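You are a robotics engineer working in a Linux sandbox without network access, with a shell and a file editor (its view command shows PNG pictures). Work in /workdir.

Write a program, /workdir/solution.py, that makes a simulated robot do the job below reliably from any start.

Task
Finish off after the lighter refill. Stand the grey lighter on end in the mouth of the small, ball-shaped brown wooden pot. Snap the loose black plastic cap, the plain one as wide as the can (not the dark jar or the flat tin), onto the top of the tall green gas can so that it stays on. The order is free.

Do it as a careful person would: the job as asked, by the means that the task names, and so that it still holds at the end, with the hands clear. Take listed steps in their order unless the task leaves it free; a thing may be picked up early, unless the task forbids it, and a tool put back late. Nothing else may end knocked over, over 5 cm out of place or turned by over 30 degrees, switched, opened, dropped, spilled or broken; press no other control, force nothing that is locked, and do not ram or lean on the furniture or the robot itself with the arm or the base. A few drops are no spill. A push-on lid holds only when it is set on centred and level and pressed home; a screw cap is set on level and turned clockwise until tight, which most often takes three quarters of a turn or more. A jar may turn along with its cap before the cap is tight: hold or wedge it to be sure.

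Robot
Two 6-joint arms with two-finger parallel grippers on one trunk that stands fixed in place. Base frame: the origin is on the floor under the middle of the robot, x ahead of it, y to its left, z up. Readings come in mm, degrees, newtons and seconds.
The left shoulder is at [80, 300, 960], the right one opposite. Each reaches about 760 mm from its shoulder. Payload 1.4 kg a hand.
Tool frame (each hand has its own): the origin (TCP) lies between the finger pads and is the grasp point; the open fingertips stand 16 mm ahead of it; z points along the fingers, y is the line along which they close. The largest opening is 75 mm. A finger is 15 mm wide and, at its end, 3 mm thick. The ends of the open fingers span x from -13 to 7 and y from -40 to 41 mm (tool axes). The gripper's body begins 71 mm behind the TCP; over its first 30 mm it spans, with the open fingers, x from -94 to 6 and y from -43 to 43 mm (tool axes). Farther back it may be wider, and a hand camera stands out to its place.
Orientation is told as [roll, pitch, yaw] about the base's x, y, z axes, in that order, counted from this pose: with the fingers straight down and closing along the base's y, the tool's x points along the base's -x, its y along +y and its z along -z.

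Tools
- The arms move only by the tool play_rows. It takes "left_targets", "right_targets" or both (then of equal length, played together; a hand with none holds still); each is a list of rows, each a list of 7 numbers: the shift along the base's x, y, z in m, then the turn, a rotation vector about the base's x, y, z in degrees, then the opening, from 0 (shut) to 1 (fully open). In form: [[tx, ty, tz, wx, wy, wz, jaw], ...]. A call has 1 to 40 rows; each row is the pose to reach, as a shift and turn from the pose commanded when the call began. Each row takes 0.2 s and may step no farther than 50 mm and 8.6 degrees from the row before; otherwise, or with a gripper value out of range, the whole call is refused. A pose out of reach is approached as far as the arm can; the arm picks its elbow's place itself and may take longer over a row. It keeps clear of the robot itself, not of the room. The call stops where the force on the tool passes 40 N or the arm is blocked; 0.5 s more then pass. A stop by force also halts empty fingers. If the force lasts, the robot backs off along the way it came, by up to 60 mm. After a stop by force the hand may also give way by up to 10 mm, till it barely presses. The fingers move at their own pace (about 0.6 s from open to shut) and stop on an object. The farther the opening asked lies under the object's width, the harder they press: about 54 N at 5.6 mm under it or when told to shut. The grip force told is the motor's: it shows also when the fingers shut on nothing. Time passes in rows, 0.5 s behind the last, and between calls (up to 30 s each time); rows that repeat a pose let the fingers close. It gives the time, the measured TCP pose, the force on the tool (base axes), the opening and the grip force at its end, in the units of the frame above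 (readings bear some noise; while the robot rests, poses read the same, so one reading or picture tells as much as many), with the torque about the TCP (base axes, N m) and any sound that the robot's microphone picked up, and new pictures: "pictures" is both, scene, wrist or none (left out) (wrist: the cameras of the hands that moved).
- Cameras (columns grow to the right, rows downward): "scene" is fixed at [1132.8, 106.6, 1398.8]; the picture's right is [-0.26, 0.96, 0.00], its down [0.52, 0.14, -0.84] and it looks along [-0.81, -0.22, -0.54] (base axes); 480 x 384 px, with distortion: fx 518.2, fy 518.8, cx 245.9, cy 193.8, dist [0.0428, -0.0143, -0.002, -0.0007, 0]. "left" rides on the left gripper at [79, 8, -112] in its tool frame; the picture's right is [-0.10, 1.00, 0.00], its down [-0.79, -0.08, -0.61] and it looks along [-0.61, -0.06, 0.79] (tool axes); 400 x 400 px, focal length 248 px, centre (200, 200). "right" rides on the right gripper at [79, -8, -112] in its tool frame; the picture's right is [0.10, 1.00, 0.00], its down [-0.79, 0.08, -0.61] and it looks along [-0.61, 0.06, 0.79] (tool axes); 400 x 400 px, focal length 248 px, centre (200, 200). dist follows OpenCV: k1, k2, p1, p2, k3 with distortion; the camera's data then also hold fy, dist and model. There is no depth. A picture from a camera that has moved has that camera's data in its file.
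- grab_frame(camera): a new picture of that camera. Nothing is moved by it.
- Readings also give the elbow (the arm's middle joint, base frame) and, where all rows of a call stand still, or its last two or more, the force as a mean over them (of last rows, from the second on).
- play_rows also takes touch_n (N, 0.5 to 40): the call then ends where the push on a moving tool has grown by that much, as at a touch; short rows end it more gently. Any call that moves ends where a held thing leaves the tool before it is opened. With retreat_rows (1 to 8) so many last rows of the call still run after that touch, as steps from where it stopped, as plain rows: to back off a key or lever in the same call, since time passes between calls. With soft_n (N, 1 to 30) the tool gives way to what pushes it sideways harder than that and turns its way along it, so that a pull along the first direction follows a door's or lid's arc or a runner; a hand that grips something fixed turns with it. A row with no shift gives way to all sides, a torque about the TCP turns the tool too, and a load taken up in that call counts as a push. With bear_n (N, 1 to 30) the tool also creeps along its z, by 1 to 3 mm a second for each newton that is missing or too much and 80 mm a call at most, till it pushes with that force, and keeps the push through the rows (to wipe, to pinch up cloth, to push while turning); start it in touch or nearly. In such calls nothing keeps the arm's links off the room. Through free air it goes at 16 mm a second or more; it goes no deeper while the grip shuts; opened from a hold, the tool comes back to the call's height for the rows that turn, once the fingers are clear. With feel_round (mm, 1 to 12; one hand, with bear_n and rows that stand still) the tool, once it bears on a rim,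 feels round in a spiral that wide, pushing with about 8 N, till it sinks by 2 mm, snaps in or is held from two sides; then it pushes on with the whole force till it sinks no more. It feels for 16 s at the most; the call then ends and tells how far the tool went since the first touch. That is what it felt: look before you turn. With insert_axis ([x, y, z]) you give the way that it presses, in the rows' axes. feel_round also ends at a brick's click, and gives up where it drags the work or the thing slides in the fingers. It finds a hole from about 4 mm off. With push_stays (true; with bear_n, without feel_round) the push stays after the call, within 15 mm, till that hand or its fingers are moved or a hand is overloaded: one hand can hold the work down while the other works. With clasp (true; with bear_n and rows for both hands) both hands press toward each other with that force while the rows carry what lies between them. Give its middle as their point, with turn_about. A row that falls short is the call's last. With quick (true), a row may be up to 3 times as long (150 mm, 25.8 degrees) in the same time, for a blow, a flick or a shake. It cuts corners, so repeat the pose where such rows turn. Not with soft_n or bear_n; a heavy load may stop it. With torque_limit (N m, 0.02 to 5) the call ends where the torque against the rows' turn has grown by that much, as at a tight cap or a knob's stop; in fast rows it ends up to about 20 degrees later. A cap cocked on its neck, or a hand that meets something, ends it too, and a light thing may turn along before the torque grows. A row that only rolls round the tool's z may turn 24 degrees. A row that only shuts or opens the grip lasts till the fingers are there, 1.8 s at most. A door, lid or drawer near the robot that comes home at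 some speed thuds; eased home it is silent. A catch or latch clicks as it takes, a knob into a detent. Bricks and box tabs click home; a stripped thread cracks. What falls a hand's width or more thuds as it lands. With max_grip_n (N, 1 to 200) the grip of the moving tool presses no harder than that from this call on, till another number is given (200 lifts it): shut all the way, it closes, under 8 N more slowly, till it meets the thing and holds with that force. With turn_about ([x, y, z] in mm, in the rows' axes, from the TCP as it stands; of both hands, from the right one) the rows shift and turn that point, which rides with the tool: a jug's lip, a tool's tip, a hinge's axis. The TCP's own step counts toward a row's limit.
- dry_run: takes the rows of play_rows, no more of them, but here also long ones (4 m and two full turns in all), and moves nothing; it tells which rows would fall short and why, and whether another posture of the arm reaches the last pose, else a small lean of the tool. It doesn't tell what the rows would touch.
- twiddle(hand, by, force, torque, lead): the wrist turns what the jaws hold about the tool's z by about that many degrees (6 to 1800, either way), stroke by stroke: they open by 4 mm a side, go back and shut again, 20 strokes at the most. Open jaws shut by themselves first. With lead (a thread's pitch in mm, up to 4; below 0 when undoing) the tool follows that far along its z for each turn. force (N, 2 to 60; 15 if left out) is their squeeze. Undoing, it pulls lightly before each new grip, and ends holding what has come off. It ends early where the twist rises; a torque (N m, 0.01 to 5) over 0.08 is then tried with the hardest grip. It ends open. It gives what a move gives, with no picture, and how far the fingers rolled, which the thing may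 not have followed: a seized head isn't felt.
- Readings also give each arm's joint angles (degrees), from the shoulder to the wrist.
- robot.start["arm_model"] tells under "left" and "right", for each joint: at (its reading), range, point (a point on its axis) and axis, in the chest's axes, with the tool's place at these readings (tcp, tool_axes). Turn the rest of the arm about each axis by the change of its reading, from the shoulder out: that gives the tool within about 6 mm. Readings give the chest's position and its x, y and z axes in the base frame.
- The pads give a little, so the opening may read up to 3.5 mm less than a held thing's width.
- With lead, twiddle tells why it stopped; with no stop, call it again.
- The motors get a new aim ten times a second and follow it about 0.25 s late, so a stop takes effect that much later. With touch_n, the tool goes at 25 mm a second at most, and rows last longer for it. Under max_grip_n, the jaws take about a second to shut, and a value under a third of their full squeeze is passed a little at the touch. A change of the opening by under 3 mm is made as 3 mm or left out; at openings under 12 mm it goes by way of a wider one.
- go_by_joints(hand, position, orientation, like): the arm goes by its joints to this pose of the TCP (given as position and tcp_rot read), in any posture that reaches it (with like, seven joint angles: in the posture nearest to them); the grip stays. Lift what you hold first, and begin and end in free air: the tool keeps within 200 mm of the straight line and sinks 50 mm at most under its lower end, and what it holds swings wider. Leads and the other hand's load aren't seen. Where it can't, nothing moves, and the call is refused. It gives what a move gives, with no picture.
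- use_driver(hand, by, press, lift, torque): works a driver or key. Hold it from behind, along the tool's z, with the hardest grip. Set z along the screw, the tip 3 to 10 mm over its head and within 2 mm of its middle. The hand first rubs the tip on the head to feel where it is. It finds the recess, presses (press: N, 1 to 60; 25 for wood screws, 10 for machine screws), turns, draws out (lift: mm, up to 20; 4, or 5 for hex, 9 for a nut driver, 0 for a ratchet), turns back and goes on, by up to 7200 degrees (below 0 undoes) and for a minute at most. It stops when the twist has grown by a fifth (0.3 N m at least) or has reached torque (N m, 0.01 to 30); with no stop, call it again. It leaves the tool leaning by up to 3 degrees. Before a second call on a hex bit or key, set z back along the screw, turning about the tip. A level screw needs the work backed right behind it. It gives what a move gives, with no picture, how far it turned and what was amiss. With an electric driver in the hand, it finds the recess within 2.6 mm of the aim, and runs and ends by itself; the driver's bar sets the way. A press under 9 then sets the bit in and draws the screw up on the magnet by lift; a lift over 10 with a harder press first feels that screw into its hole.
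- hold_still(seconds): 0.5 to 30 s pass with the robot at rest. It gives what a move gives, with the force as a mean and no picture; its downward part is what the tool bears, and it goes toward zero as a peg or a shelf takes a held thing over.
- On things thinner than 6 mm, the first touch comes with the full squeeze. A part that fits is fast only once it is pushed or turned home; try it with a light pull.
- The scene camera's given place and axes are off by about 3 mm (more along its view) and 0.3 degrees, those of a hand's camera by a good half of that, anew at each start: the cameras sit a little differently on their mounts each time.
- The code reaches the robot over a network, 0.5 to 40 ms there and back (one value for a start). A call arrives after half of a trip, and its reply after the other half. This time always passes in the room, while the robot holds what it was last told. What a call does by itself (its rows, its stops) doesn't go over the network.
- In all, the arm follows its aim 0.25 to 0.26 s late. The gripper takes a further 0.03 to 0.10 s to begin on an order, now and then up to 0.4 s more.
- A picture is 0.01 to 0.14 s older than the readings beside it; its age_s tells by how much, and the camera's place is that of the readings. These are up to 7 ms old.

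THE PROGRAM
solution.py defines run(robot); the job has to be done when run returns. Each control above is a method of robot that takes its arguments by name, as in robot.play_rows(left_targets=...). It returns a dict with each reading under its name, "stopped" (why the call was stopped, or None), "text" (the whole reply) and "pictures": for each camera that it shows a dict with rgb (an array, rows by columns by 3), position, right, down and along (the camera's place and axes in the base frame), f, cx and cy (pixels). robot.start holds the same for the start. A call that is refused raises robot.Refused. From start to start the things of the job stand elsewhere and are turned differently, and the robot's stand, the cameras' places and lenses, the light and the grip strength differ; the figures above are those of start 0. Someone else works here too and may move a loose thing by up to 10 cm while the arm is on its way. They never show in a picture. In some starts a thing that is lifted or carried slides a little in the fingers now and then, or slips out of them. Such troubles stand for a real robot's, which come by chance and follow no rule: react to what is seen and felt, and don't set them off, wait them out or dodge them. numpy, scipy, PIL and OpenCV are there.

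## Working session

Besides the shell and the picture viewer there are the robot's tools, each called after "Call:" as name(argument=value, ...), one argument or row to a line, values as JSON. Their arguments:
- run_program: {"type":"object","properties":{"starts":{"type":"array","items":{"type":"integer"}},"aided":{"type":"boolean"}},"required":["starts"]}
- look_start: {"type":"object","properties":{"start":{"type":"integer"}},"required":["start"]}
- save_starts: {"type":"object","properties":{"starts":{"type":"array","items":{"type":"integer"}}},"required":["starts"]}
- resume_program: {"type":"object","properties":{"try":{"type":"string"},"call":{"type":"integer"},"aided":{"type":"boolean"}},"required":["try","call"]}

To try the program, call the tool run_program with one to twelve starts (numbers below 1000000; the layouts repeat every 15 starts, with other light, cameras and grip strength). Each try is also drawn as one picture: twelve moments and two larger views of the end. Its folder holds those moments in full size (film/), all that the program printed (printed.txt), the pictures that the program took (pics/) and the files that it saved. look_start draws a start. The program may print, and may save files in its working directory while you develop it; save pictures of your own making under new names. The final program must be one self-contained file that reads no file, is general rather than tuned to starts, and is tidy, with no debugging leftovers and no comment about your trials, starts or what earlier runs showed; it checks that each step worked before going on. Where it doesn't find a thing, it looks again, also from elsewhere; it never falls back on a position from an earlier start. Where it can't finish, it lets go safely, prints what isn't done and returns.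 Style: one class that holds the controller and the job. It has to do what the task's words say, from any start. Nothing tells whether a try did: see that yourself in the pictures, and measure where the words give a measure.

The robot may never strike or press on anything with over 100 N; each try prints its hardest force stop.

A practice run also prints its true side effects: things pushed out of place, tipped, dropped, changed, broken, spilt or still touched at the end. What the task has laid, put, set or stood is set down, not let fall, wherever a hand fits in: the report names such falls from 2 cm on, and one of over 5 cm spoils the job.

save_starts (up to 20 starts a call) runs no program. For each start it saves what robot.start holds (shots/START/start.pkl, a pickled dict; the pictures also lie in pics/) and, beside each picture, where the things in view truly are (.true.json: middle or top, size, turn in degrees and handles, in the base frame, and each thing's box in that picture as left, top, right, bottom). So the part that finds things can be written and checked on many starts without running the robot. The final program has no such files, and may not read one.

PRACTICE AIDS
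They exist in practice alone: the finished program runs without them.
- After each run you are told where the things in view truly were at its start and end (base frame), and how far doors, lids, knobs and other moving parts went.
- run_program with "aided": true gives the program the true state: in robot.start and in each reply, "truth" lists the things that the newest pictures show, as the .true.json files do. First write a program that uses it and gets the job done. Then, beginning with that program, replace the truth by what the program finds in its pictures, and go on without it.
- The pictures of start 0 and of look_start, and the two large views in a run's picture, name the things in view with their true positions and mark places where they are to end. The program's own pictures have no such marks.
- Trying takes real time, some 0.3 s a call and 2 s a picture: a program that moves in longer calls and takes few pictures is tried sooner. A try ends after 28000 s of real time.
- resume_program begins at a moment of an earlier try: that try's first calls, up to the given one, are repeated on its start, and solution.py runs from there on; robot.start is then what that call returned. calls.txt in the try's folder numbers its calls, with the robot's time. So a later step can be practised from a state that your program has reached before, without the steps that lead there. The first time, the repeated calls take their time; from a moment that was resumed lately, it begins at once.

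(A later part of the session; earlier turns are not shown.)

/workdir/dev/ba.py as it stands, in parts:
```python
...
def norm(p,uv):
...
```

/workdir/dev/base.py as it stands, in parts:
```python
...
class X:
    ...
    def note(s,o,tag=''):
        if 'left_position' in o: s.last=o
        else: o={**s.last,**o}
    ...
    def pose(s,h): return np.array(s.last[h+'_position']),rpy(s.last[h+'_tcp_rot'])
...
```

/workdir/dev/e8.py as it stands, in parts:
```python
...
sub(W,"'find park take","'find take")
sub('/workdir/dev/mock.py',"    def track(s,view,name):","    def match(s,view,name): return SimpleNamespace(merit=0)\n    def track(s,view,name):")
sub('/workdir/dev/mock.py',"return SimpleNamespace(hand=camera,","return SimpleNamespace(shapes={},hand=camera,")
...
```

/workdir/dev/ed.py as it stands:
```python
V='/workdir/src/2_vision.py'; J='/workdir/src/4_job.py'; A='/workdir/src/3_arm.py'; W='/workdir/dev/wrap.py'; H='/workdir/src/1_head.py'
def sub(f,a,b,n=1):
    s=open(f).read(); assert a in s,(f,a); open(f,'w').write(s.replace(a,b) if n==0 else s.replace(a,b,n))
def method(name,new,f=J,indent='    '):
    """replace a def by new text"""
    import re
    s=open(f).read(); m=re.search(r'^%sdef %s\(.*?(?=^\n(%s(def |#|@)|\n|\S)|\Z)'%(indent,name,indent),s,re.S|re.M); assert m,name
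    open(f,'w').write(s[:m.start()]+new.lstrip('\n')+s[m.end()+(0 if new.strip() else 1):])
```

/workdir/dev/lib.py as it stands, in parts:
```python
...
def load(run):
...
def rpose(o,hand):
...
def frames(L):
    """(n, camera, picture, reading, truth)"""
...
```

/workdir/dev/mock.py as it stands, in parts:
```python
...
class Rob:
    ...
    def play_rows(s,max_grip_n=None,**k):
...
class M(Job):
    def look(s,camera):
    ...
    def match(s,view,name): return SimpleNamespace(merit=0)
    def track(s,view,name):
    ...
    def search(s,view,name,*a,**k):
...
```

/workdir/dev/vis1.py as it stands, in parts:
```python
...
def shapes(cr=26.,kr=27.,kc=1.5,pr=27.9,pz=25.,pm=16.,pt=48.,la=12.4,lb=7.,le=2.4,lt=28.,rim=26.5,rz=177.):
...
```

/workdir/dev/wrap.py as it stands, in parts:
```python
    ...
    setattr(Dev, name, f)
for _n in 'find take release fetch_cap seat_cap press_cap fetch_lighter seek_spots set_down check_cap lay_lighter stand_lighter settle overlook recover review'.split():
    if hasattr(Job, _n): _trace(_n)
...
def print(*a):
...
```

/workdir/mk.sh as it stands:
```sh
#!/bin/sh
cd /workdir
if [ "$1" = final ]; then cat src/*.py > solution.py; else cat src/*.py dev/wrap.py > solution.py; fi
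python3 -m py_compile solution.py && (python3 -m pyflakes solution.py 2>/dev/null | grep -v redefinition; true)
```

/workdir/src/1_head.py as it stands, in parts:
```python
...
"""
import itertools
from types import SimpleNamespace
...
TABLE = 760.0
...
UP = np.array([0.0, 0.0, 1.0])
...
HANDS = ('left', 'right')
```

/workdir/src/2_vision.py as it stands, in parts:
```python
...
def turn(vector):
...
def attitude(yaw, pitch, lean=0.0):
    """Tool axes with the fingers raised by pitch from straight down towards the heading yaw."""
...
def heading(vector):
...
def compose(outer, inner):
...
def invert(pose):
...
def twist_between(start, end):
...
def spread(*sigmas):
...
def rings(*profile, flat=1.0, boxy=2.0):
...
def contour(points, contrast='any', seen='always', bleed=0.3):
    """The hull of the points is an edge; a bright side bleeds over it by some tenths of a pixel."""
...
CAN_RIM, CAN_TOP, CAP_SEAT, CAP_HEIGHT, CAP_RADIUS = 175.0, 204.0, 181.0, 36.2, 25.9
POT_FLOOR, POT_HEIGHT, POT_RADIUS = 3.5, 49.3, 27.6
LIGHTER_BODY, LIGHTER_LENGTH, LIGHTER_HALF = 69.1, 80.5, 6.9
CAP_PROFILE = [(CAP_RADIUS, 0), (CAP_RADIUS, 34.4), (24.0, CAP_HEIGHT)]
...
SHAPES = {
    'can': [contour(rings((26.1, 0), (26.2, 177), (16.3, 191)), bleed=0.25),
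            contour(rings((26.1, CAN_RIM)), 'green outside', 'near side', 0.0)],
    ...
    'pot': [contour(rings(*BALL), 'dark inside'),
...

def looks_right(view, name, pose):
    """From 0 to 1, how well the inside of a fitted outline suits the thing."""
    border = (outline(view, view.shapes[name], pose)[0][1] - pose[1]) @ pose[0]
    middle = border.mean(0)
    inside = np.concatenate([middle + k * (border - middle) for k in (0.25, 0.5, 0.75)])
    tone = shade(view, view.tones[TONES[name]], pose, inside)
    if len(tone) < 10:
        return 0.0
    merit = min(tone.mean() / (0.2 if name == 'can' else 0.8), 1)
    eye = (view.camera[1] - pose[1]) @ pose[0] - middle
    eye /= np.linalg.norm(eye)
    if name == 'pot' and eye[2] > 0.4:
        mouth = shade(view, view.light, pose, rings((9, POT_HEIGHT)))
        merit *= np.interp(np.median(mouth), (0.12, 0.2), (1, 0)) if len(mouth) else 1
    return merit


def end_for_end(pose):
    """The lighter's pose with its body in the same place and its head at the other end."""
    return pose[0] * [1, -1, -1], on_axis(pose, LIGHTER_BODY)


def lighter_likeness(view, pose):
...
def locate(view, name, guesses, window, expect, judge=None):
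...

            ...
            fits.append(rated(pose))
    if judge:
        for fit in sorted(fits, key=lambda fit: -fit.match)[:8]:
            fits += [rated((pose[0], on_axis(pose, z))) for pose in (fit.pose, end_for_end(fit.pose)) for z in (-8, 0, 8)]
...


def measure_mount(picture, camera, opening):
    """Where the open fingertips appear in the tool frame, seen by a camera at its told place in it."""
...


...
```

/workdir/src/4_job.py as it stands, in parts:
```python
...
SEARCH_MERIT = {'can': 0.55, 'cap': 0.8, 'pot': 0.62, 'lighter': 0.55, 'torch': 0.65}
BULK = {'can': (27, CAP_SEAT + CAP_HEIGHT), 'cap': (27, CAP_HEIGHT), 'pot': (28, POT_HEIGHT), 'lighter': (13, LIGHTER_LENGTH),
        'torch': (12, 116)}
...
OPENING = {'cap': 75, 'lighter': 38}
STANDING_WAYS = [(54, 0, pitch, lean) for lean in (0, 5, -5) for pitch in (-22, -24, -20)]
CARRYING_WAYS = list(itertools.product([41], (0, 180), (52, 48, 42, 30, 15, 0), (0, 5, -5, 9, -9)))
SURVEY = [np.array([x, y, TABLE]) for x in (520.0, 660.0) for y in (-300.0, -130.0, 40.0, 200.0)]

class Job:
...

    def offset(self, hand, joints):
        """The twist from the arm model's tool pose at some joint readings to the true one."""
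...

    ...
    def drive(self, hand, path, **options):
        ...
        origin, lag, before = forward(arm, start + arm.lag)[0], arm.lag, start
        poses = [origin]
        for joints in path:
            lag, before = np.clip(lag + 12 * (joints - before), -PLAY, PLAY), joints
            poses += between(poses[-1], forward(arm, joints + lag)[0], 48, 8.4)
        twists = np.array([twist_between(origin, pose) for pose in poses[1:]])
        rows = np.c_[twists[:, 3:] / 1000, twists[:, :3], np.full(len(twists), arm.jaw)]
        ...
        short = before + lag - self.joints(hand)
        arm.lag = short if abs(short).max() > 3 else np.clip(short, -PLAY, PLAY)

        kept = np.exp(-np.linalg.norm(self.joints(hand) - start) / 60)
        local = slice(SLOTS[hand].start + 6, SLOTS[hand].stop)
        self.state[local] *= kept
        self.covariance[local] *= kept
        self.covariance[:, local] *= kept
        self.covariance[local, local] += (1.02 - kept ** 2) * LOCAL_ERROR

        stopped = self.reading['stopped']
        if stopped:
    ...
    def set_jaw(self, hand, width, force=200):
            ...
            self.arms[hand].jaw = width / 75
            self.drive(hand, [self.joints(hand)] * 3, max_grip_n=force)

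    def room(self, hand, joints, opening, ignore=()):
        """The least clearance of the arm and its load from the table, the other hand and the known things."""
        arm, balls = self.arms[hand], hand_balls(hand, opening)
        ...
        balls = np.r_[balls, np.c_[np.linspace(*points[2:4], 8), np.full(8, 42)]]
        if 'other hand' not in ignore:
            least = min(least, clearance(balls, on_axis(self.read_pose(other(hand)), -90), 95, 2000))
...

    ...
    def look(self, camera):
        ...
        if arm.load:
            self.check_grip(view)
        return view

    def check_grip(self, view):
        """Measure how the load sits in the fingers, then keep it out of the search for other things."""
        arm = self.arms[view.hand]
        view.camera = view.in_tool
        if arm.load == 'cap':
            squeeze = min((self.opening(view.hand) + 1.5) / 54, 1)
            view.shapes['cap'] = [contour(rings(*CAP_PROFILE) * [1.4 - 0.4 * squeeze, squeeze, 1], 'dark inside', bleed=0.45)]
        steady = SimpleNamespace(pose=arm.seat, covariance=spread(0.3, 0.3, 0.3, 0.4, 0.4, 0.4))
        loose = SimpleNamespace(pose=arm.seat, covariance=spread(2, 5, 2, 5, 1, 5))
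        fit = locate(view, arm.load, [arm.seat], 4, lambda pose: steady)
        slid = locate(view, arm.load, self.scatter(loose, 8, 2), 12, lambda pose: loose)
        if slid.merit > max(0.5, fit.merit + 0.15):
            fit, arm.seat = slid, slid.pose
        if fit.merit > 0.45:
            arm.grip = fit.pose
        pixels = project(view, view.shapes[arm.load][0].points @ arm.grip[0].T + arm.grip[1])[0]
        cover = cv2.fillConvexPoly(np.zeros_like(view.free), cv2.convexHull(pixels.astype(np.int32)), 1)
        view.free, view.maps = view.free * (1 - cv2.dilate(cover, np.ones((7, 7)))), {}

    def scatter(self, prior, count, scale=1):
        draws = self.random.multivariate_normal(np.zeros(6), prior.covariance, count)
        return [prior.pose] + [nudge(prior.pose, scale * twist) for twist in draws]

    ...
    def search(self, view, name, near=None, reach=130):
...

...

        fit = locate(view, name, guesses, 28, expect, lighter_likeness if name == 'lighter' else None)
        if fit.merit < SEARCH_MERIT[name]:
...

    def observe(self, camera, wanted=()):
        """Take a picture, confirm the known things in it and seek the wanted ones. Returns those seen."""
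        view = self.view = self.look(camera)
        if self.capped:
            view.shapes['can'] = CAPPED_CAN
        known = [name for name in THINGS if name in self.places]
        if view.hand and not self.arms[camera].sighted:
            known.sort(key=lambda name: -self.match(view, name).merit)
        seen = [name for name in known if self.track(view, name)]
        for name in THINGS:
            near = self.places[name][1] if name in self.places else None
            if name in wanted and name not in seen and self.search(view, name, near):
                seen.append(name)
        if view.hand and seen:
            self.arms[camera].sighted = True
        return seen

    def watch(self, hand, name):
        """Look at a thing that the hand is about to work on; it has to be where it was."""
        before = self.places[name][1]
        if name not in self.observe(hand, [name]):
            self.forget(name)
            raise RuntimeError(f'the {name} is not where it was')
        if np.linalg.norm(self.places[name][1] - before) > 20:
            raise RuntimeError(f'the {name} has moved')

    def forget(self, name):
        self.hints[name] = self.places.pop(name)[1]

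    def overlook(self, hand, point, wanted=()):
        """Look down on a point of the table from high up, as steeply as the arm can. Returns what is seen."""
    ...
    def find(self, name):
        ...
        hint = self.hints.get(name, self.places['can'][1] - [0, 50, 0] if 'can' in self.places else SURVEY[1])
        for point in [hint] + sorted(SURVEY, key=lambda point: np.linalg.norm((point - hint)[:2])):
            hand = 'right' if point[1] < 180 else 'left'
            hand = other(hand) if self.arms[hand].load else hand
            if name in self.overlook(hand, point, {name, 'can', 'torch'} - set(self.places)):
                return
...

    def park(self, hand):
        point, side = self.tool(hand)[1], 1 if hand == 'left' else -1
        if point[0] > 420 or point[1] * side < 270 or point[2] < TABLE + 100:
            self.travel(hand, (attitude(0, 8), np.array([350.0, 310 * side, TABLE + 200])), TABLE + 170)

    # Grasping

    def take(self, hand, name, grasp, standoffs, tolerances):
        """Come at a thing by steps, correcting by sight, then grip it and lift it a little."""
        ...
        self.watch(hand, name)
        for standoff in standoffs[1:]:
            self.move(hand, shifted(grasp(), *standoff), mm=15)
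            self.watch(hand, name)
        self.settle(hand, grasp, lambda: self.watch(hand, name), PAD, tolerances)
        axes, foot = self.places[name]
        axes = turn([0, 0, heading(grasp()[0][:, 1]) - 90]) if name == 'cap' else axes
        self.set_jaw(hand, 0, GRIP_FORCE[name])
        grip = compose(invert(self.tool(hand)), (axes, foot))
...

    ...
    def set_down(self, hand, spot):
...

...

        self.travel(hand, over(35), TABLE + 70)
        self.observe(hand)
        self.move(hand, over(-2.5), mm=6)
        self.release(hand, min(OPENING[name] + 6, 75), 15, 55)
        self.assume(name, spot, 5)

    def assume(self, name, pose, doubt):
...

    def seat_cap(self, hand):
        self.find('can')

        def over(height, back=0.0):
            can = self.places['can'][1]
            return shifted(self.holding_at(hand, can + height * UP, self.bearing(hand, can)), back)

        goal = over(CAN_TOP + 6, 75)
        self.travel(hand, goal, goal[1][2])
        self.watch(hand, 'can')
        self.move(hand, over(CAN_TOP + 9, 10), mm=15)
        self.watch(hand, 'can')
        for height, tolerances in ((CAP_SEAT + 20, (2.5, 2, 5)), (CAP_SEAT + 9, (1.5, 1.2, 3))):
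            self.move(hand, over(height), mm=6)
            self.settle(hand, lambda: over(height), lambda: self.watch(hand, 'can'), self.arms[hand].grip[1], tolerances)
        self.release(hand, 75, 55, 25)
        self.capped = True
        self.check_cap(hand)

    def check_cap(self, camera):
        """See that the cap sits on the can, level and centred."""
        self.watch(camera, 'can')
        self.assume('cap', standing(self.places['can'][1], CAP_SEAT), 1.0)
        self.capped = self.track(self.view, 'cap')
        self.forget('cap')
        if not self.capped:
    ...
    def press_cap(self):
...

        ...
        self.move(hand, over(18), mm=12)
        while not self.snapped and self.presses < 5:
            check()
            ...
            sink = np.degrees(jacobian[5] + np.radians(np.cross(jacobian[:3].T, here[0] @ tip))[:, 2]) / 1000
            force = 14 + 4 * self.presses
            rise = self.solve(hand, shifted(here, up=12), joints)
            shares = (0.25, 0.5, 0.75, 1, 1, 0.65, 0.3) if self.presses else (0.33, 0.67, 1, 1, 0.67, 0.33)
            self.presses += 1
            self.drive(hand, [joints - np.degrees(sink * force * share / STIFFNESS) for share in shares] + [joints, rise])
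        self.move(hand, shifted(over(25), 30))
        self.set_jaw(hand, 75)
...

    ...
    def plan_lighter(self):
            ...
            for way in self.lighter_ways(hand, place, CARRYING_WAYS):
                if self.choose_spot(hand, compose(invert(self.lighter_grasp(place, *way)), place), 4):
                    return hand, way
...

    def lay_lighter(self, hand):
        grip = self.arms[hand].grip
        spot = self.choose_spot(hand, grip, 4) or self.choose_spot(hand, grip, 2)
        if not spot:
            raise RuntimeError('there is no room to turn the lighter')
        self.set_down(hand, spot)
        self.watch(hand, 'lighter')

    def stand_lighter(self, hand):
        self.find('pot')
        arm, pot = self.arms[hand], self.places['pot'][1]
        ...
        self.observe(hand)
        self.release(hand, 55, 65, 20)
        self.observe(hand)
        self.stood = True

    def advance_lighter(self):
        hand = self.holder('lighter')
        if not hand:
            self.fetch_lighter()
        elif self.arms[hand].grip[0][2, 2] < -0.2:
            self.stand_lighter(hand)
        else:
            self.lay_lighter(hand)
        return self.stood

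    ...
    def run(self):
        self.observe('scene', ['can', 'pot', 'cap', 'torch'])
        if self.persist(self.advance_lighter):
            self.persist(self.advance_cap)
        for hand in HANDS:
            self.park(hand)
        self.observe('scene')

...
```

View /workdir/v/a.png

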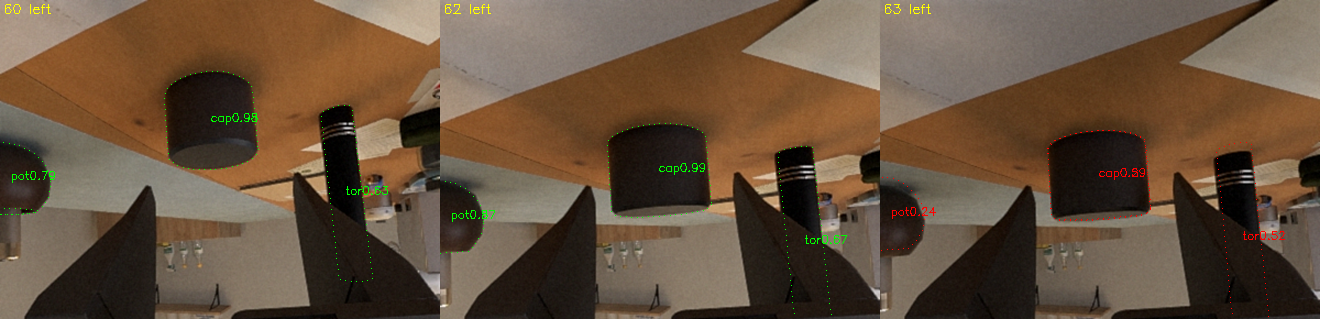

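```bash
cd /workdir/dev; cat > q4.py <<'E'
from lib import *
import sys
rows=[]
for run in glob.glob('/workdir/runs/'+sys.argv[1]+'*'):
    L=pickle.load(open(run+'/calls.pkl','rb')); T={}
    for n,cam,p,rd,tr in frames(L):
        if cam=='scene': continue
        told=compose(invert(rpose(rd,cam)),(np.array([p['right'],p['down'],p['along']]).T,np.array(p['position'])))
        T.setdefault(cam,[]).append((n,told[1],p.get('age_s'),L['calls'][n-2][0]))
    for cam,l in T.items():
        m=np.median([x[1] for x in l],0)
        rows+=[(np.linalg.norm(x[1]-m),run.split('/')[-1],x[0],x[2],x[3]) for x in l]
d=np.array([r[0] for r in rows]); print(np.percentile(d,[50,75,90,97,100]))
for r in sorted(rows,reverse=True)[:10]: print(r)
E
python3 q4.py 019
```

```text
[0.46 0.78 1.67 2.05 2.53]
(np.float64(2.5313459265723086), '019_start13', 38, 0.074, 'play_rows')
(np.float64(2.4910131862084515), '019_start13', 41, 0.094, 'play_rows')
(np.float64(2.4573942861815223), '019_start13', 65, 0.105, 'grab_frame')
(np.float64(2.4514334259641095), '019_start13', 34, 0.074, 'grab_frame')
(np.float64(2.3039737473932558), '019_start13', 31, 0.084, 'play_rows')
(np.float64(2.299393717753968), '019_start13', 33, 0.082, 'play_rows')
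(np.float64(2.226490825905703), '019_start13', 29, 0.076, 'play_rows')
(np.float64(2.0987660703704836), '019_start13', 36, 0.086, 'play_rows')
(np.float64(2.034614316066298), '019_start1', 30, 0.053, 'play_rows')
(np.float64(1.9968368616776826), '019_start0', 35, 0.035, 'play_rows')
```

```bash
cd /workdir/dev; cat > q5.py <<'E'
from lib import *
import sys
L=load('019_start2')
for n,cam,p,rd,tr in frames(L):
    if 58<=n<=71 and cam!='scene': print(n,np.array(p['position']),np.array(p['along']),p['age_s'],rd['left_position'],rd['left_joint angles'])
# consecutive same-camera grabs: image shift
import glob
for run in sorted(glob.glob('/workdir/runs/019*')):
    L=pickle.load(open(run+'/calls.pkl','rb')); F=frames(L); o=[]
    for a,b in zip(F,F[1:]):
        if b[0]==a[0]+1 and a[1]==b[1]!='scene':
            g=[cv2.cvtColor(x[2]['rgb'],cv2.COLOR_RGB2GRAY)[:150].astype(np.float32) for x in (a,b)]
            s,_=cv2.phaseCorrelate(*g); o.append((a[0],round(np.hypot(*s),1),round(np.linalg.norm(np.subtract(a[2]['position'],b[2]['position'])),1),a[2]['age_s']))
    print(run[-10:],[tuple(map(float,x)) for x in o])
E
python3 q5.py
```

```text
58 [438.8 -19.  874. ] [ 0.89 -0.43 -0.14] 0.036 [562.3, -77.3, 849.0] [39.4, 59.5, 0.0, 53.8, 23.7, 102.5, 11.7]
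60 [466.  -25.5 843.3] [ 0.9  -0.42 -0.13] 0.035 [590.0, -82.4, 819.0] [38.1, 70.9, 0.0, 38.5, 27.2, 101.9, 11.2]
62 [476.1 -32.5 805.3] [ 0.9  -0.42 -0.13] 0.02 [600.2, -89.0, 780.8] [38.0, 81.0, 0.0, 26.7, 28.8, 101.7, 11.3]
63 [477.1 -33.4 806.3] [ 0.9  -0.42 -0.13] 0.016 [600.2, -89.0, 780.8] [38.0, 81.0, 0.0, 26.7, 28.8, 101.7, 11.3]
66 [444.5 -22.6 861.4] [ 0.9  -0.42 -0.07] 0.04 [569.7, -80.0, 846.1] [39.5, 58.5, 0.0, 58.7, 15.7, 103.9, 11.4]
68 [463.8 -30.8 830.2] [ 0.91 -0.42 -0.07] 0.032 [589.4, -87.4, 815.2] [38.9, 67.4, 0.0, 48.5, 16.8, 103.7, 11.0]
70 [476.8 -33.1 792.4] [ 0.9  -0.42 -0.06] 0.045 [602.5, -90.5, 778.5] [38.2, 74.9, 0.0, 42.4, 14.9, 102.8, 10.7]
71 [476.8 -33.1 792.5] [ 0.9  -0.42 -0.06] 0.028 [602.5, -90.5, 778.5] [38.2, 74.9, 0.0, 42.4, 14.9, 102.8, 10.7]
019_start0 [(12.0, 0.0, 0.1, 0.013), (39.0, 0.1, 0.1, 0.023), (68.0, 0.1, 0.1, 0.049)]
019_start1 [(12.0, 0.4, 0.2, 0.049), (32.0, 0.4, 0.1, 0.022), (62.0, 0.0, 0.1, 0.038)]
19_start10 [(12.0, 0.1, 0.2, 0.04)]
19_start13 [(12.0, 0.1, 0.1, 0.086), (33.0, 0.0, 0.2, 0.082), (64.0, 8.3, 2.5, 0.085)]
019_start2 [(16.0, 1.8, 0.4, 0.041), (35.0, 0.0, 0.1, 0.042), (62.0, 0.6, 1.7, 0.02), (70.0, 0.0, 0.1, 0.045)]
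019_start3 [(12.0, 0.2, 0.1, 0.021), (37.0, 0.7, 0.3, 0.027), (69.0, 0.0, 0.5, 0.03)]
019_start5 [(12.0, 0.2, 0.2, 0.053)]
019_start6 [(12.0, 0.1, 0.1, 0.046)]
```

```bash
cd /workdir
cat > /tmp/e.py <<'E'
import sys; sys.path.insert(0,'/workdir/dev')
from ed import *
sub(H,"UP = np","LAMP = np.array([[385.0, 340.0, 0.0], [505.0, 190.0, 1120.0]])  # its pole and its shade lie beyond these corners\nUP = np")
# vision
method('looks_right','''
def looks_right(view, name, pose):
    """From 0 to 1, how well the inside of a fitted outline suits the thing."""
    border = (outline(view, view.shapes[name], pose)[0][1] - pose[1]) @ pose[0]
    middle = border.mean(0)
    inside = np.concatenate([middle + k * (border - middle) for k in (0.25, 0.5, 0.75)])
    tone = shade(view, view.tones[TONES[name]], pose, inside)
    return min(tone.mean() / (0.2 if name == 'can' else 0.8), 1) if len(tone) >= 10 else 0.0


def mouth_light(view, pose):
    """The brightness at points in the pot's mouth, none of them if it is not seen from above."""
    eye = view.camera[1] - on_axis(pose, POT_HEIGHT)
    light = shade(view, view.light, pose, rings(*((radius, POT_HEIGHT) for radius in (4, 8, 11))))
    return light if eye[2] > 0.37 * np.linalg.norm(eye) else light[:0]


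def pot_likeness(view, pose):
    """From 0 to 1, how much the mouth looks like an empty hole."""
    light = mouth_light(view, pose)
    return np.interp(np.median(light), (0.12, 0.2), (1, 0)) if len(light) else 1.0
''',V,'')
sub(V,"    if judge:\n","    if judge is lighter_likeness:\n")
sub(V,"def measure_mount(",'''def blank_out(view, name, pose):
    """Keep the pixels of a thing out of all further fits in a view."""
    pixels = project(view, view.shapes[name][0].points @ pose[0].T + pose[1])[0]
    cover = cv2.fillConvexPoly(np.zeros_like(view.free), cv2.convexHull(pixels.astype(np.int32)), 1)
    view.free, view.maps = view.free * (1 - cv2.dilate(cover, np.ones((7, 7)))), {}


def measure_mount(''')
sub(J,"lighter_likeness if name == 'lighter' else None)","JUDGES.get(name))")
sub(J,"BULK = {","JUDGES = {'lighter': lighter_likeness, 'pot': pot_likeness}\nBULK = {")
sub(J,"[(54, 0, pitch","[(51.5, 0, pitch")
sub(J,"for y in (-300.0, -130.0, 40.0, 200.0)]","for y in (-300.0, -110.0, 80.0)]")
sub(J,"            poses += between(poses[-1], forward(arm, joints + lag)[0], 48, 8.4)","            poses += between(poses[-1], forward(arm, joints + lag)[0], 48 * pace, 8.4 * pace)")
sub(J,"        poses = [origin]\n","        poses, pace = [origin], 3 if options.get('quick') else 1\n")
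sub(J,"np.array([twist_between(origin, pose) for pose in poses[1:]])","np.array([twist_between(origin, pose) for pose in poses[1:] + poses[-1:]])")
sub(J,"""        kept = np.exp(-np.linalg.norm(self.joints(hand) - start) / 60)
        local = slice(SLOTS[hand].start + 6, SLOTS[hand].stop)
        self.state[local] *= kept
        self.covariance[local] *= kept
        self.covariance[:, local] *= kept
        self.covariance[local, local] += (1.02 - kept ** 2) * LOCAL_ERROR

""","""        self.fade(hand, np.exp(-np.linalg.norm(self.joints(hand) - start) / 60))
""")
sub(J,"short, -PLAY, PLAY)\n\n","short, -PLAY, PLAY)\n")
sub(J,"    def offset(self",'''    def fade(self, hand, kept):
        """Keep only a share of what is known about that part of a hand's error which changes with posture."""
        local = slice(SLOTS[hand].start + 6, SLOTS[hand].stop)
        self.state[local] *= kept
        self.covariance[local] *= kept
        self.covariance[:, local] *= kept
        self.covariance[local, local] += (1.02 - kept ** 2) * LOCAL_ERROR

    def offset(self''')
sub(J,"[self.joints(hand)] * 3, max_grip_n","[self.joints(hand)] * 2, max_grip_n")
sub(J,"        if 'other hand' not in ignore:","        least = min(least, (np.linalg.norm(np.maximum(LAMP[:, None] - balls[:, :3], 0), axis=2) - balls[:, 3]).min())\n        if 'other hand' not in ignore:")
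sub(J,"table, the other hand and the known things","table, the lamp, the other hand and the things")
method('check_grip','''
    def check_grip(self, view):
        """Measure how the load sits in the fingers, then keep it out of the search for other things."""
        arm = self.arms[view.hand]
        view.camera = view.in_tool
        if arm.load == 'cap':
            squeeze = min((self.opening(view.hand) + 1.5) / 54, 1)
            oval = rings(*CAP_PROFILE) * [1.4 - 0.4 * squeeze, squeeze, 1]
            view.shapes['cap'] = [contour(oval, 'dark inside', bleed=0.45)]
        axes, foot = compose(self.tool(view.hand), arm.grip)
        if arm.load == 'cap' or axes[2, 2] < 0.7 or foot[2] > TABLE + POT_HEIGHT:
            steady = SimpleNamespace(pose=arm.seat, covariance=spread(0.3, 0.3, 0.3, 0.4, 0.4, 0.4))
            loose = SimpleNamespace(pose=arm.seat, covariance=spread(2, 5, 2, 5, 1, 5))
            fit = locate(view, arm.load, [arm.seat], 4, lambda pose: steady)
            slid = locate(view, arm.load, self.scatter(loose, 8, 2), 12, lambda pose: loose)
            end_on = arm.load == 'lighter' and arm.grip[0][2, 2] > 0
            if slid.merit > max(0.5, fit.merit + (0.4 if end_on else 0.15)):
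                fit, arm.seat = slid, slid.pose
            if fit.merit > 0.45:
                arm.grip = fit.pose
        blank_out(view, arm.load, arm.grip)
''')
method('observe','''
    def observe(self, camera, wanted=()):
        """Take a picture, confirm the known things in it and seek the wanted ones. Returns those seen."""
        view = self.view = self.look(camera)
        if self.capped:
            view.shapes['can'] = CAPPED_CAN
        known = [name for name in THINGS if name in self.places]
        if view.hand and not self.arms[camera].sighted:
            known.sort(key=lambda name: -self.match(view, name).merit)
        seen = [name for name in known if self.track(view, name)]
        for name in THINGS:
            near = self.places[name][1] if name in self.places else None
            missed = name == 'can' and name in known and name not in seen and self.match(view, name).shown > 0.4
            if (missed or name in wanted and name not in seen) and self.search(view, name, near):
                seen.append(name)
        if view.hand and seen:
            self.arms[camera].sighted = True
        return seen
''')
method('watch','''
    def watch(self, hand, name):
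        """Look at a thing that the hand is about to work on; it has to be where it was."""
        before = self.places[name][1]
        if name not in self.observe(hand):
            self.reading = self.robot.hold_still(seconds=0.5)
            self.fade(hand, 0.5)
            if name not in self.observe(hand, [name]):
                self.forget(name)
                raise RuntimeError(f'the {name} is not where it was')
        if np.linalg.norm(self.places[name][1] - before) > 20:
            raise RuntimeError(f'the {name} has moved')
''')
sub(J,"""            hand = 'right' if point[1] < 180 else 'left'
            hand = other(hand) if self.arms[hand].load else hand
""","")
sub(J,"        for point in [hint] + sorted","        hand = 'left' if self.arms['right'].load else 'right'\n        for point in [hint] + sorted")
method('park','''
    def park(self, hand):
        point, side = self.tool(hand)[1], 1 if hand == 'left' else -1
        if point[0] > 420 or point[1] * side < 230 or point[2] < TABLE + 100:
            self.travel(hand, (attitude(0, 8), np.array([340.0, 260 * side, TABLE + 200])), TABLE + 170)
''')
sub(J,"""        for standoff in standoffs[1:]:
            self.move(hand, shifted(grasp(), *standoff), mm=15)
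            self.watch(hand, name)
        self.settle(hand, grasp,""","""        for standoff in standoffs[1:]:
            if self.feasible(hand, [grasp()], OPENING[name], (name, *beneath), 1.5) < 0:
                raise RuntimeError(f'the way to the {name} is blocked')
            self.move(hand, shifted(grasp(), *standoff), mm=15)
            if any(standoff):
                self.watch(hand, name)
        self.settle(hand, grasp,""")
sub(J,"standoffs, tolerances):","standoffs, tolerances, beneath=()):")
method('seat_cap','''
    def seat_cap(self, hand):
        self.find('can')

        def over(height):
            can = self.places['can'][1]
            return self.holding_at(hand, can + height * UP, self.bearing(hand, can))

        def check():
            self.watch(hand, 'can')

        goal = over(CAN_TOP + 22)
        self.travel(hand, goal, goal[1][2])
        check()
        self.move(hand, over(CAN_TOP + 6), mm=10)
        check()
        for height, tolerances in ((CAP_SEAT + 16, (2.5, 2, 4)), (CAP_SEAT + 7, (1.5, 1.2, 3))):
            self.move(hand, over(height), mm=6)
            self.settle(hand, lambda: over(height), check, self.arms[hand].grip[1], tolerances)
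        self.move(hand, over(CAP_SEAT - 1), mm=4)
        self.look(hand)
        self.release(hand, 75, 55, 25)
        self.capped = True
        self.check_cap(hand)
''')
sub(J,"""            force = 14 + 4 * self.presses
            rise = self.solve(hand, shifted(here, up=12), joints)
            shares = (0.25, 0.5, 0.75, 1, 1, 0.65, 0.3) if self.presses else (0.33, 0.67, 1, 1, 0.67, 0.33)
            self.presses += 1
            self.drive(hand, [joints - np.degrees(sink * force * share / STIFFNESS) for share in shares] + [joints, rise])
""","""            force, rows = PRESSES[self.presses]
            self.presses += 1
            bent = joints - np.degrees(sink * force / STIFFNESS)
            self.drive(hand, [bent] * rows + [joints, self.aside(hand, joints, 12 * UP)], quick=True)
""")
sub(J,"self.presses < 5","self.presses < len(PRESSES)")
sub(J,"SURVEY = ","PRESSES = [(12.5, 1), (15, 1), (17, 2), (20, 2), (22, 3)]  # newtons, and rows for which they last\nSURVEY = ")
method('choose_spot','''
    def choose_spot(self, hand, grip, margin, tilt=0):
        """The best bare place at which this grip can lay the lighter down, one end first by tilt, or None."""
        for axes, foot in self.spots:
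            spot = axes @ turn([0, tilt, 0]), foot + max(LIGHTER_BODY * np.sin(np.radians(tilt)), 0) * UP
            poses = [shifted(compose(spot, invert(grip)), up=up) for up in (0, 35)]
            if self.feasible(hand, poses, 45, ('lighter',), margin) > 8:
                return spot
        return None
''')
method('lay_lighter','''
    def lay_lighter(self, hand):
        for margin, tilt in ((4, 0), (2, 0), (2, 4), (2, -4), (2, 8), (2, -8), (2, 13), (2, -13)):
            spot = self.choose_spot(hand, self.arms[hand].grip, margin, tilt)
            if spot:
                self.set_down(hand, spot)
                self.assume('lighter', lying(spot[1], heading(spot[0][:, 2]), LIGHTER_HALF), 5)
                return self.watch(hand, 'lighter')
        raise RuntimeError('there is no room to turn the lighter')
''')
sub(J,"        self.assume(name, spot, 5)\n","")
sub(J,"""        self.observe(hand)
        self.release(hand, 55, 65, 20)
        self.observe(hand)
        self.stood = True
""","""        self.release(hand, 55, 65, 20)
        self.check_lighter()

    def check_lighter(self):
        \"\"\"See from above that the lighter fills the pot's dark mouth.\"\"\"
        self.hints['lighter'] = self.places['pot'][1]
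        seen = self.overlook('right', self.places['pot'][1])
        light = mouth_light(self.view, self.places['pot'])
        print('MOUTH', seen, np.round(np.percentile(light, [10, 30, 50, 70, 90]), 2))
        self.stood = len(light) > 50 and np.percentile(light, 70) > 0.2
        if not self.stood:
            raise RuntimeError('the lighter is not in the pot')
""")
method('persist','''
    def let_go(self, hand):
        """Put the load back where it was taken from, or else straight down."""
        arm = self.arms[hand]
        with contextlib.suppress(RuntimeError, self.robot.Refused):
            if arm.load:
                self.set_down(hand, arm.origin)
        with contextlib.suppress(RuntimeError, self.robot.Refused):
            if arm.load:
                axes, foot = compose(self.tool(hand), arm.grip)
                self.withdraw(hand, 0, TABLE - (SHAPES[arm.load][0].points @ axes.T + foot)[:, 2].min())
        with contextlib.suppress(RuntimeError, self.robot.Refused):
            if arm.load:
                self.release(hand, 75)

    def persist(self, advance):
        """Advance a part of the job step by step until it is done or has met too many setbacks."""
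        setbacks = 0
        for _ in range(30):
            try:
                if advance():
                    return True
            except (RuntimeError, self.robot.Refused) as trouble:
                print(f'Setback: {trouble}.')
                setbacks += 1
                if setbacks > 4:
                    break
        for hand in HANDS:
            self.let_go(hand)
        return False
''')
sub(J,"""        if self.persist(self.advance_lighter):
            self.persist(self.advance_cap)
        for hand in HANDS:
            self.park(hand)
""","""        if not self.persist(self.advance_lighter):
            print('Not done: the lighter does not stand in the pot.')
        if not self.persist(self.advance_cap):
            print('Not done: the cap is not snapped onto the can.')
        for hand in HANDS:
            with contextlib.suppress(RuntimeError, self.robot.Refused):
                self.park(hand)
""")
sub(H,"import itertools","import contextlib\nimport itertools")
sub(W,"set_down check_cap","set_down let_go check_lighter check_cap")
E
python3 /tmp/e.py && ./mk.sh && cat dev/mock.py
```

```text
"""kinematic mock: planning test with faked vision. mock.py n seed [move]"""
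from lib import *
import json,time,traceback,lib
LAY=[]
for s in range(15):
    T={}
    for f in glob.glob(f'/workdir/shots/{s}/pics/*scene*.true.json'):
        d=json.load(open(f)); d=d if isinstance(d,list) else next(v for v in d.values() if isinstance(v,list))
        T.update({t['name']:t for t in d})
    LAY.append((np.array(T['butane can']['centre'][:2],float),np.array(T['small wooden pot']['centre'][:2],float)))
class Rob:
    Refused=KeyError
    def __init__(s,lay,rng,move):
        s.start=pickle.load(open(f'/workdir/shots/{lay}/start.pkl','rb')); s.rd=dict(s.start); s.rng=rng
        s.arms={h:make_arm(s.start,h) for h in HANDS}; s.q={h:a.home.copy() for h,a in s.arms.items()}
        for a in s.arms.values(): a.limits=a.range
        s.cmd={h:forward(a,a.home)[0] for h,a in s.arms.items()}
        C=Job(s).covariance; s.off={h:rng.multivariate_normal(np.zeros(6),C[:6,:6]*.8) for h in HANDS}
        can,pot=LAY[lay]; s.edge=can[0]-69; s.held={}; s.rows=0; s.calls=0; s.snap=False; s.worst=(99,'')
        s.T={'can':standing(can),'pot':standing(pot),'cap':standing(can+[101,-163]),'torch':standing(can+[166,-96]),'lighter':lying(can+[-61,-71.5],5,LIGHTER_HALF)}
        s.note=''
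        if move:
            name=move if move in s.T else rng.choice(['can','cap','pot','lighter'])
            for _ in range(200):
                d=rng.uniform(50,100)*along(rng.uniform(0,360)); p=(turn([0,0,rng.normal()*25])@s.T[name][0],s.T[name][1]+d); c=on_axis(p,BULK[name][1]/2)
                if min(c[0],p[1][0])>s.edge+30 and all(np.hypot(*(c-on_axis(q,BULK[n][1]/2))[:2])>68 for n,q in s.T.items() if n!=name): break
            s.T[name]=p; s.note=f'{name}->{c[:2].round()}'
        s.update()
    def true(s,h): return forward(s.arms[h],s.q[h]+s.off[h])[0]
    def update(s):
        for h in HANDS:
            p=forward(s.arms[h],s.q[h])[0]; s.rd[h+'_position']=p[1]; s.rd[h+'_tcp_rot']=Rotation.from_matrix(p[0]@DOWNWARD).as_euler('xyz',degrees=True); s.rd[h+'_joint angles']=np.insert(s.q[h],2,0)
            if h in s.held: s.T[s.held[h][0]]=compose(s.true(h),s.held[h][1])
        s.rd['stopped']=None
    def play_rows(s,max_grip_n=None,**k):
        (key,rows),=k.items(); h=key[:-8]; o=s.cmd[h]; s.calls+=1; s.rd['heard']=None
        assert len(rows)<=40,'too many rows'
        for r in rows:
            p=nudge(o,np.r_[r[3:6],np.array(r[:3])*1000]); t=twist_between(s.cmd[h],p); assert np.linalg.norm(t[:3])<8.6 and np.linalg.norm(t[3:])<50
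            s.cmd[h]=p; q=inverse(s.arms[h],p,s.q[h],0)[0]; s.rows+=1
            s.q[h]=np.clip(s.q[h],q-PLAY,q+PLAY); s.update(); w=r[6]*75; tp=s.true(h)
            if h in s.held and w>GRIP_WIDTH[s.held[h][0]][0]:
                n=s.held.pop(h)[0]; P=s.T[n]
                if n=='cap' and P[1][2]>900: s.T[n]=standing(s.T['can'][1],CAP_SEAT); assert np.hypot(*(P[1]-s.T[n][1])[:2])<8
                elif abs(P[0][2,2])<.5: s.T[n]=lying(P[1],heading(P[0][:,2]),LIGHTER_HALF if n=='lighter' else CAP_RADIUS)
            elif h not in s.held and w==0:
                for n in ('cap','lighter'):
                    l=compose(invert(s.T[n]),(tp[0],tp[0]@PAD+tp[1]))[1]
                    if np.hypot(*l[:2])<14 and 0<l[2]<BULK[n][1]-3 and max_grip_n and max_grip_n<100: s.held[h]=(n,compose(invert(tp),s.T[n]))
                tip=tp[0]@[5,0,16]+tp[1]
                if np.linalg.norm(tip-on_axis(s.T['cap'],CAP_HEIGHT))<6 and tip[2]>950: s.snap=True; s.rd['heard']='snap'
            s.rd[h+'_grip_width']=w=({'cap':49,'lighter':23}[s.held[h][0]] if h in s.held else w)
            B=hand_balls(h,w); B[:,:3]=B[:,:3]@tp[0].T+tp[1]
            for n in ('can','torch','pot'):
                c=clearance(B,s.T[n][1],BULK[n][0],TABLE+BULK[n][1]-(13 if n=='can' else 0))
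                if not(n=='can' and s.T['cap'][1][2]>900): s.worst=min(s.worst,(round(c),n))
        return dict(s.rd)
class M(Job):
    def look(s,camera):
        if camera=='scene': return SimpleNamespace(shapes={},hand=None,told=(np.eye(3),np.array([1133,107,1399.])))
        a=s.arms[camera]
        if a.load: a.grip=a.seat=s.robot.held[camera][1]
        return SimpleNamespace(shapes={},hand=camera,in_tool=(np.eye(3),LENS))
    def fake(s,view,name,prior):
        P=s.robot.T[name]
        if view.hand:
            l=compose(invert(s.robot.true(view.hand)),P); d=on_axis(l,BULK[name][1]/2)-LENS
            if d@SIGHT/np.linalg.norm(d)<.72 or np.linalg.norm(d)>520: return None
            P=compose(s.tool(view.hand),l)
        if name!='lighter': P=(turn([0,0,heading(prior.pose[0][:,0])-heading(P[0][:,0])])@P[0],P[1]) if abs(P[0][2,2])>.7 else P
        t=twist_between(prior.pose,P); Rr=spread(3,3,3 if name=='lighter' else 100,1,1,1) if view.hand else spread(3,3,100,4,4,4)
        K=prior.covariance@np.linalg.inv(prior.covariance+Rr); 
        return SimpleNamespace(prior=prior,twist=K@t,covariance=prior.covariance-K@prior.covariance,surprise=np.sqrt(t@np.linalg.solve(prior.covariance+Rr,t)))
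    def match(s,view,name): return SimpleNamespace(merit=0)
    def track(s,view,name):
        s.aim_camera(view); f=s.fake(view,name,s.expectation(view,name,s.places[name]))
        if f and f.surprise<6: s.learn(name,f); return True
        return False
    def search(s,view,name,*a,**k):
        s.aim_camera(view); f=s.fake(view,name,s.expectation(view,name,s.robot.T[name],anew=True))
        if f and s.holder(name) is None: s.learn(name,f); return True
        return False
def bare(view,xs,ys):
    R=CUR[0]; X,Y=np.meshgrid(xs,ys,indexing='ij'); y0=R.T['torch'][1][1]-17
    return np.minimum.reduce([X-R.edge,y0-140-Y,Y-y0+440,np.hypot(X-R.T['pot'][1][0],Y-R.T['pot'][1][1])-42]).clip(0)
CUR=[None]; lib.bare_table=bare
def one(a):
    i,seed,move=a; out=[]; lib.print=lambda *a:out.append(' '.join(map(str,a)))
    R=CUR[0]=Rob(i%15,np.random.default_rng(i+1000*seed),move); j=M(R); t=time.process_time()
    try: j.run()
    except Exception: out.append(traceback.format_exc()[-500:])
    e=R.T['lighter'][1]-R.T['pot'][1]; ok=R.snap and np.hypot(*e[:2])<6 and R.T['lighter'][0][2,2]>.98
    if not ok or out or R.worst[0]<3 or seed==0: return f'{i} {"ok" if ok else "FAIL"} {R.note} can {R.T["can"][1][:2].round()} pot {R.T["pot"][1][:2].round()} rows {R.rows} calls {R.calls} cpu {time.process_time()-t:.0f} {R.worst} {out[:3]}'
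if __name__=='__main__':
    from multiprocessing import Pool
    n,seed=int(sys.argv[1]),int(sys.argv[2]); move=sys.argv[3] if len(sys.argv)>3 else None
    print('\n'.join(filter(None,Pool(2).map(one,[(i,seed,move) for i in range(n)],1))))
```

```bash
cd /workdir/dev; python3 - <<'E'
from ed import *
M='/workdir/dev/mock.py'
sub(M,"def play_rows(s,max_grip_n=None,**k):","def hold_still(s,**k): return dict(s.rd)\n    def play_rows(s,max_grip_n=None,quick=False,**k):")
sub(M,"<8.6 and np.linalg.norm(t[3:])<50","<8.6*(1+2*quick) and np.linalg.norm(t[3:])<50*(1+2*quick)")
sub(M,"if np.linalg.norm(tip-on_axis(s.T['cap'],CAP_HEIGHT))<6 and tip[2]>950","if quick")
sub(M,"SimpleNamespace(merit=0)","SimpleNamespace(merit=0,shown=1)")
sub(M,"lib.bare_table=bare","lib.bare_table=bare; lib.mouth_light=lambda *a:np.ones(100)")
sub(M,"lib.print=lambda *a:out.append(' '.join(map(str,a)))","lib.print=lambda *a:a[0]=='MOUTH' or out.append(' '.join(map(str,a)))")
E
OMP_NUM_THREADS=1 timeout 550 python3 mock.py 30 1
```

```text
4 ok  can [499. 113.] pot [ 501. -195.] rows 477 calls 53 cpu 4 (2, 'pot') []
5 ok  can [499. 113.] pot [ 723. -156.] rows 471 calls 52 cpu 8 (2, 'pot') []
8 ok  can [499. 113.] pot [ 653. -243.] rows 465 calls 51 cpu 7 (2, 'pot') []
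9 ok  can [499. 113.] pot [ 572. -202.] rows 480 calls 54 cpu 7 (2, 'pot') []
10 ok  can [499. 163.] pot [ 570. -241.] rows 489 calls 54 cpu 6 (2, 'pot') []
11 ok  can [499. 113.] pot [ 546. -257.] rows 478 calls 53 cpu 8 (2, 'pot') []
13 FAIL  can [549. 163.] pot [ 636. -224.] rows 306 calls 31 cpu 5 (2, 'pot') ['Setback: the cap is out of reach.', 'Setback: the cap is out of reach.', 'Setback: the cap is out of reach.']
14 ok  can [499.  63.] pot [ 590. -236.] rows 481 calls 54 cpu 6 (2, 'pot') []
15 ok  can [549. 113.] pot [ 569. -249.] rows 538 calls 71 cpu 12 (3, 'pot') ['Setback: the left arm finds no free way.', 'Setback: the left arm finds no free way.', 'Setback: the left arm finds no free way.']
16 ok  can [499. 113.] pot [ 586. -285.] rows 485 calls 54 cpu 5 (2, 'pot') []
17 ok  can [499.  63.] pot [ 581. -265.] rows 470 calls 53 cpu 3 (2, 'pot') []
21 ok  can [499. 113.] pot [ 681. -198.] rows 470 calls 51 cpu 4 (2, 'pot') []
23 ok  can [499. 113.] pot [ 653. -243.] rows 470 calls 52 cpu 4 (2, 'pot') []
26 ok  can [499. 113.] pot [ 546. -257.] rows 482 calls 53 cpu 4 (2, 'pot') []
28 FAIL  can [549. 163.] pot [ 636. -224.] rows 277 calls 31 cpu 3 (2, 'pot') ['Setback: the cap is out of reach.', 'Setback: the cap is out of reach.', 'Setback: the cap is out of reach.']
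```

```bash
cd /workdir/dev; python3 - <<'E'
from ed import *
sub(H,"LAMP = np.array([[385.0, 340.0, 0.0], [505.0, 190.0, 1120.0]])  # its pole and its shade lie beyond these corners","LAMP = np.array([385.0, 340.0])  # the desk lamp stands beyond this corner")
sub(J,"(np.linalg.norm(np.maximum(LAMP[:, None] - balls[:, :3], 0), axis=2) - balls[:, 3]).min())","(np.hypot(*np.maximum(LAMP - balls[:, :2], 0).T) - balls[:, 3]).min())")
sub('/workdir/dev/mock.py',"R.worst[0]<3","R.worst[0]<1")
E
OMP_NUM_THREADS=1 timeout 550 python3 mock.py 30 1; cd ..; ./mk.sh
```

```text
(no output)
```

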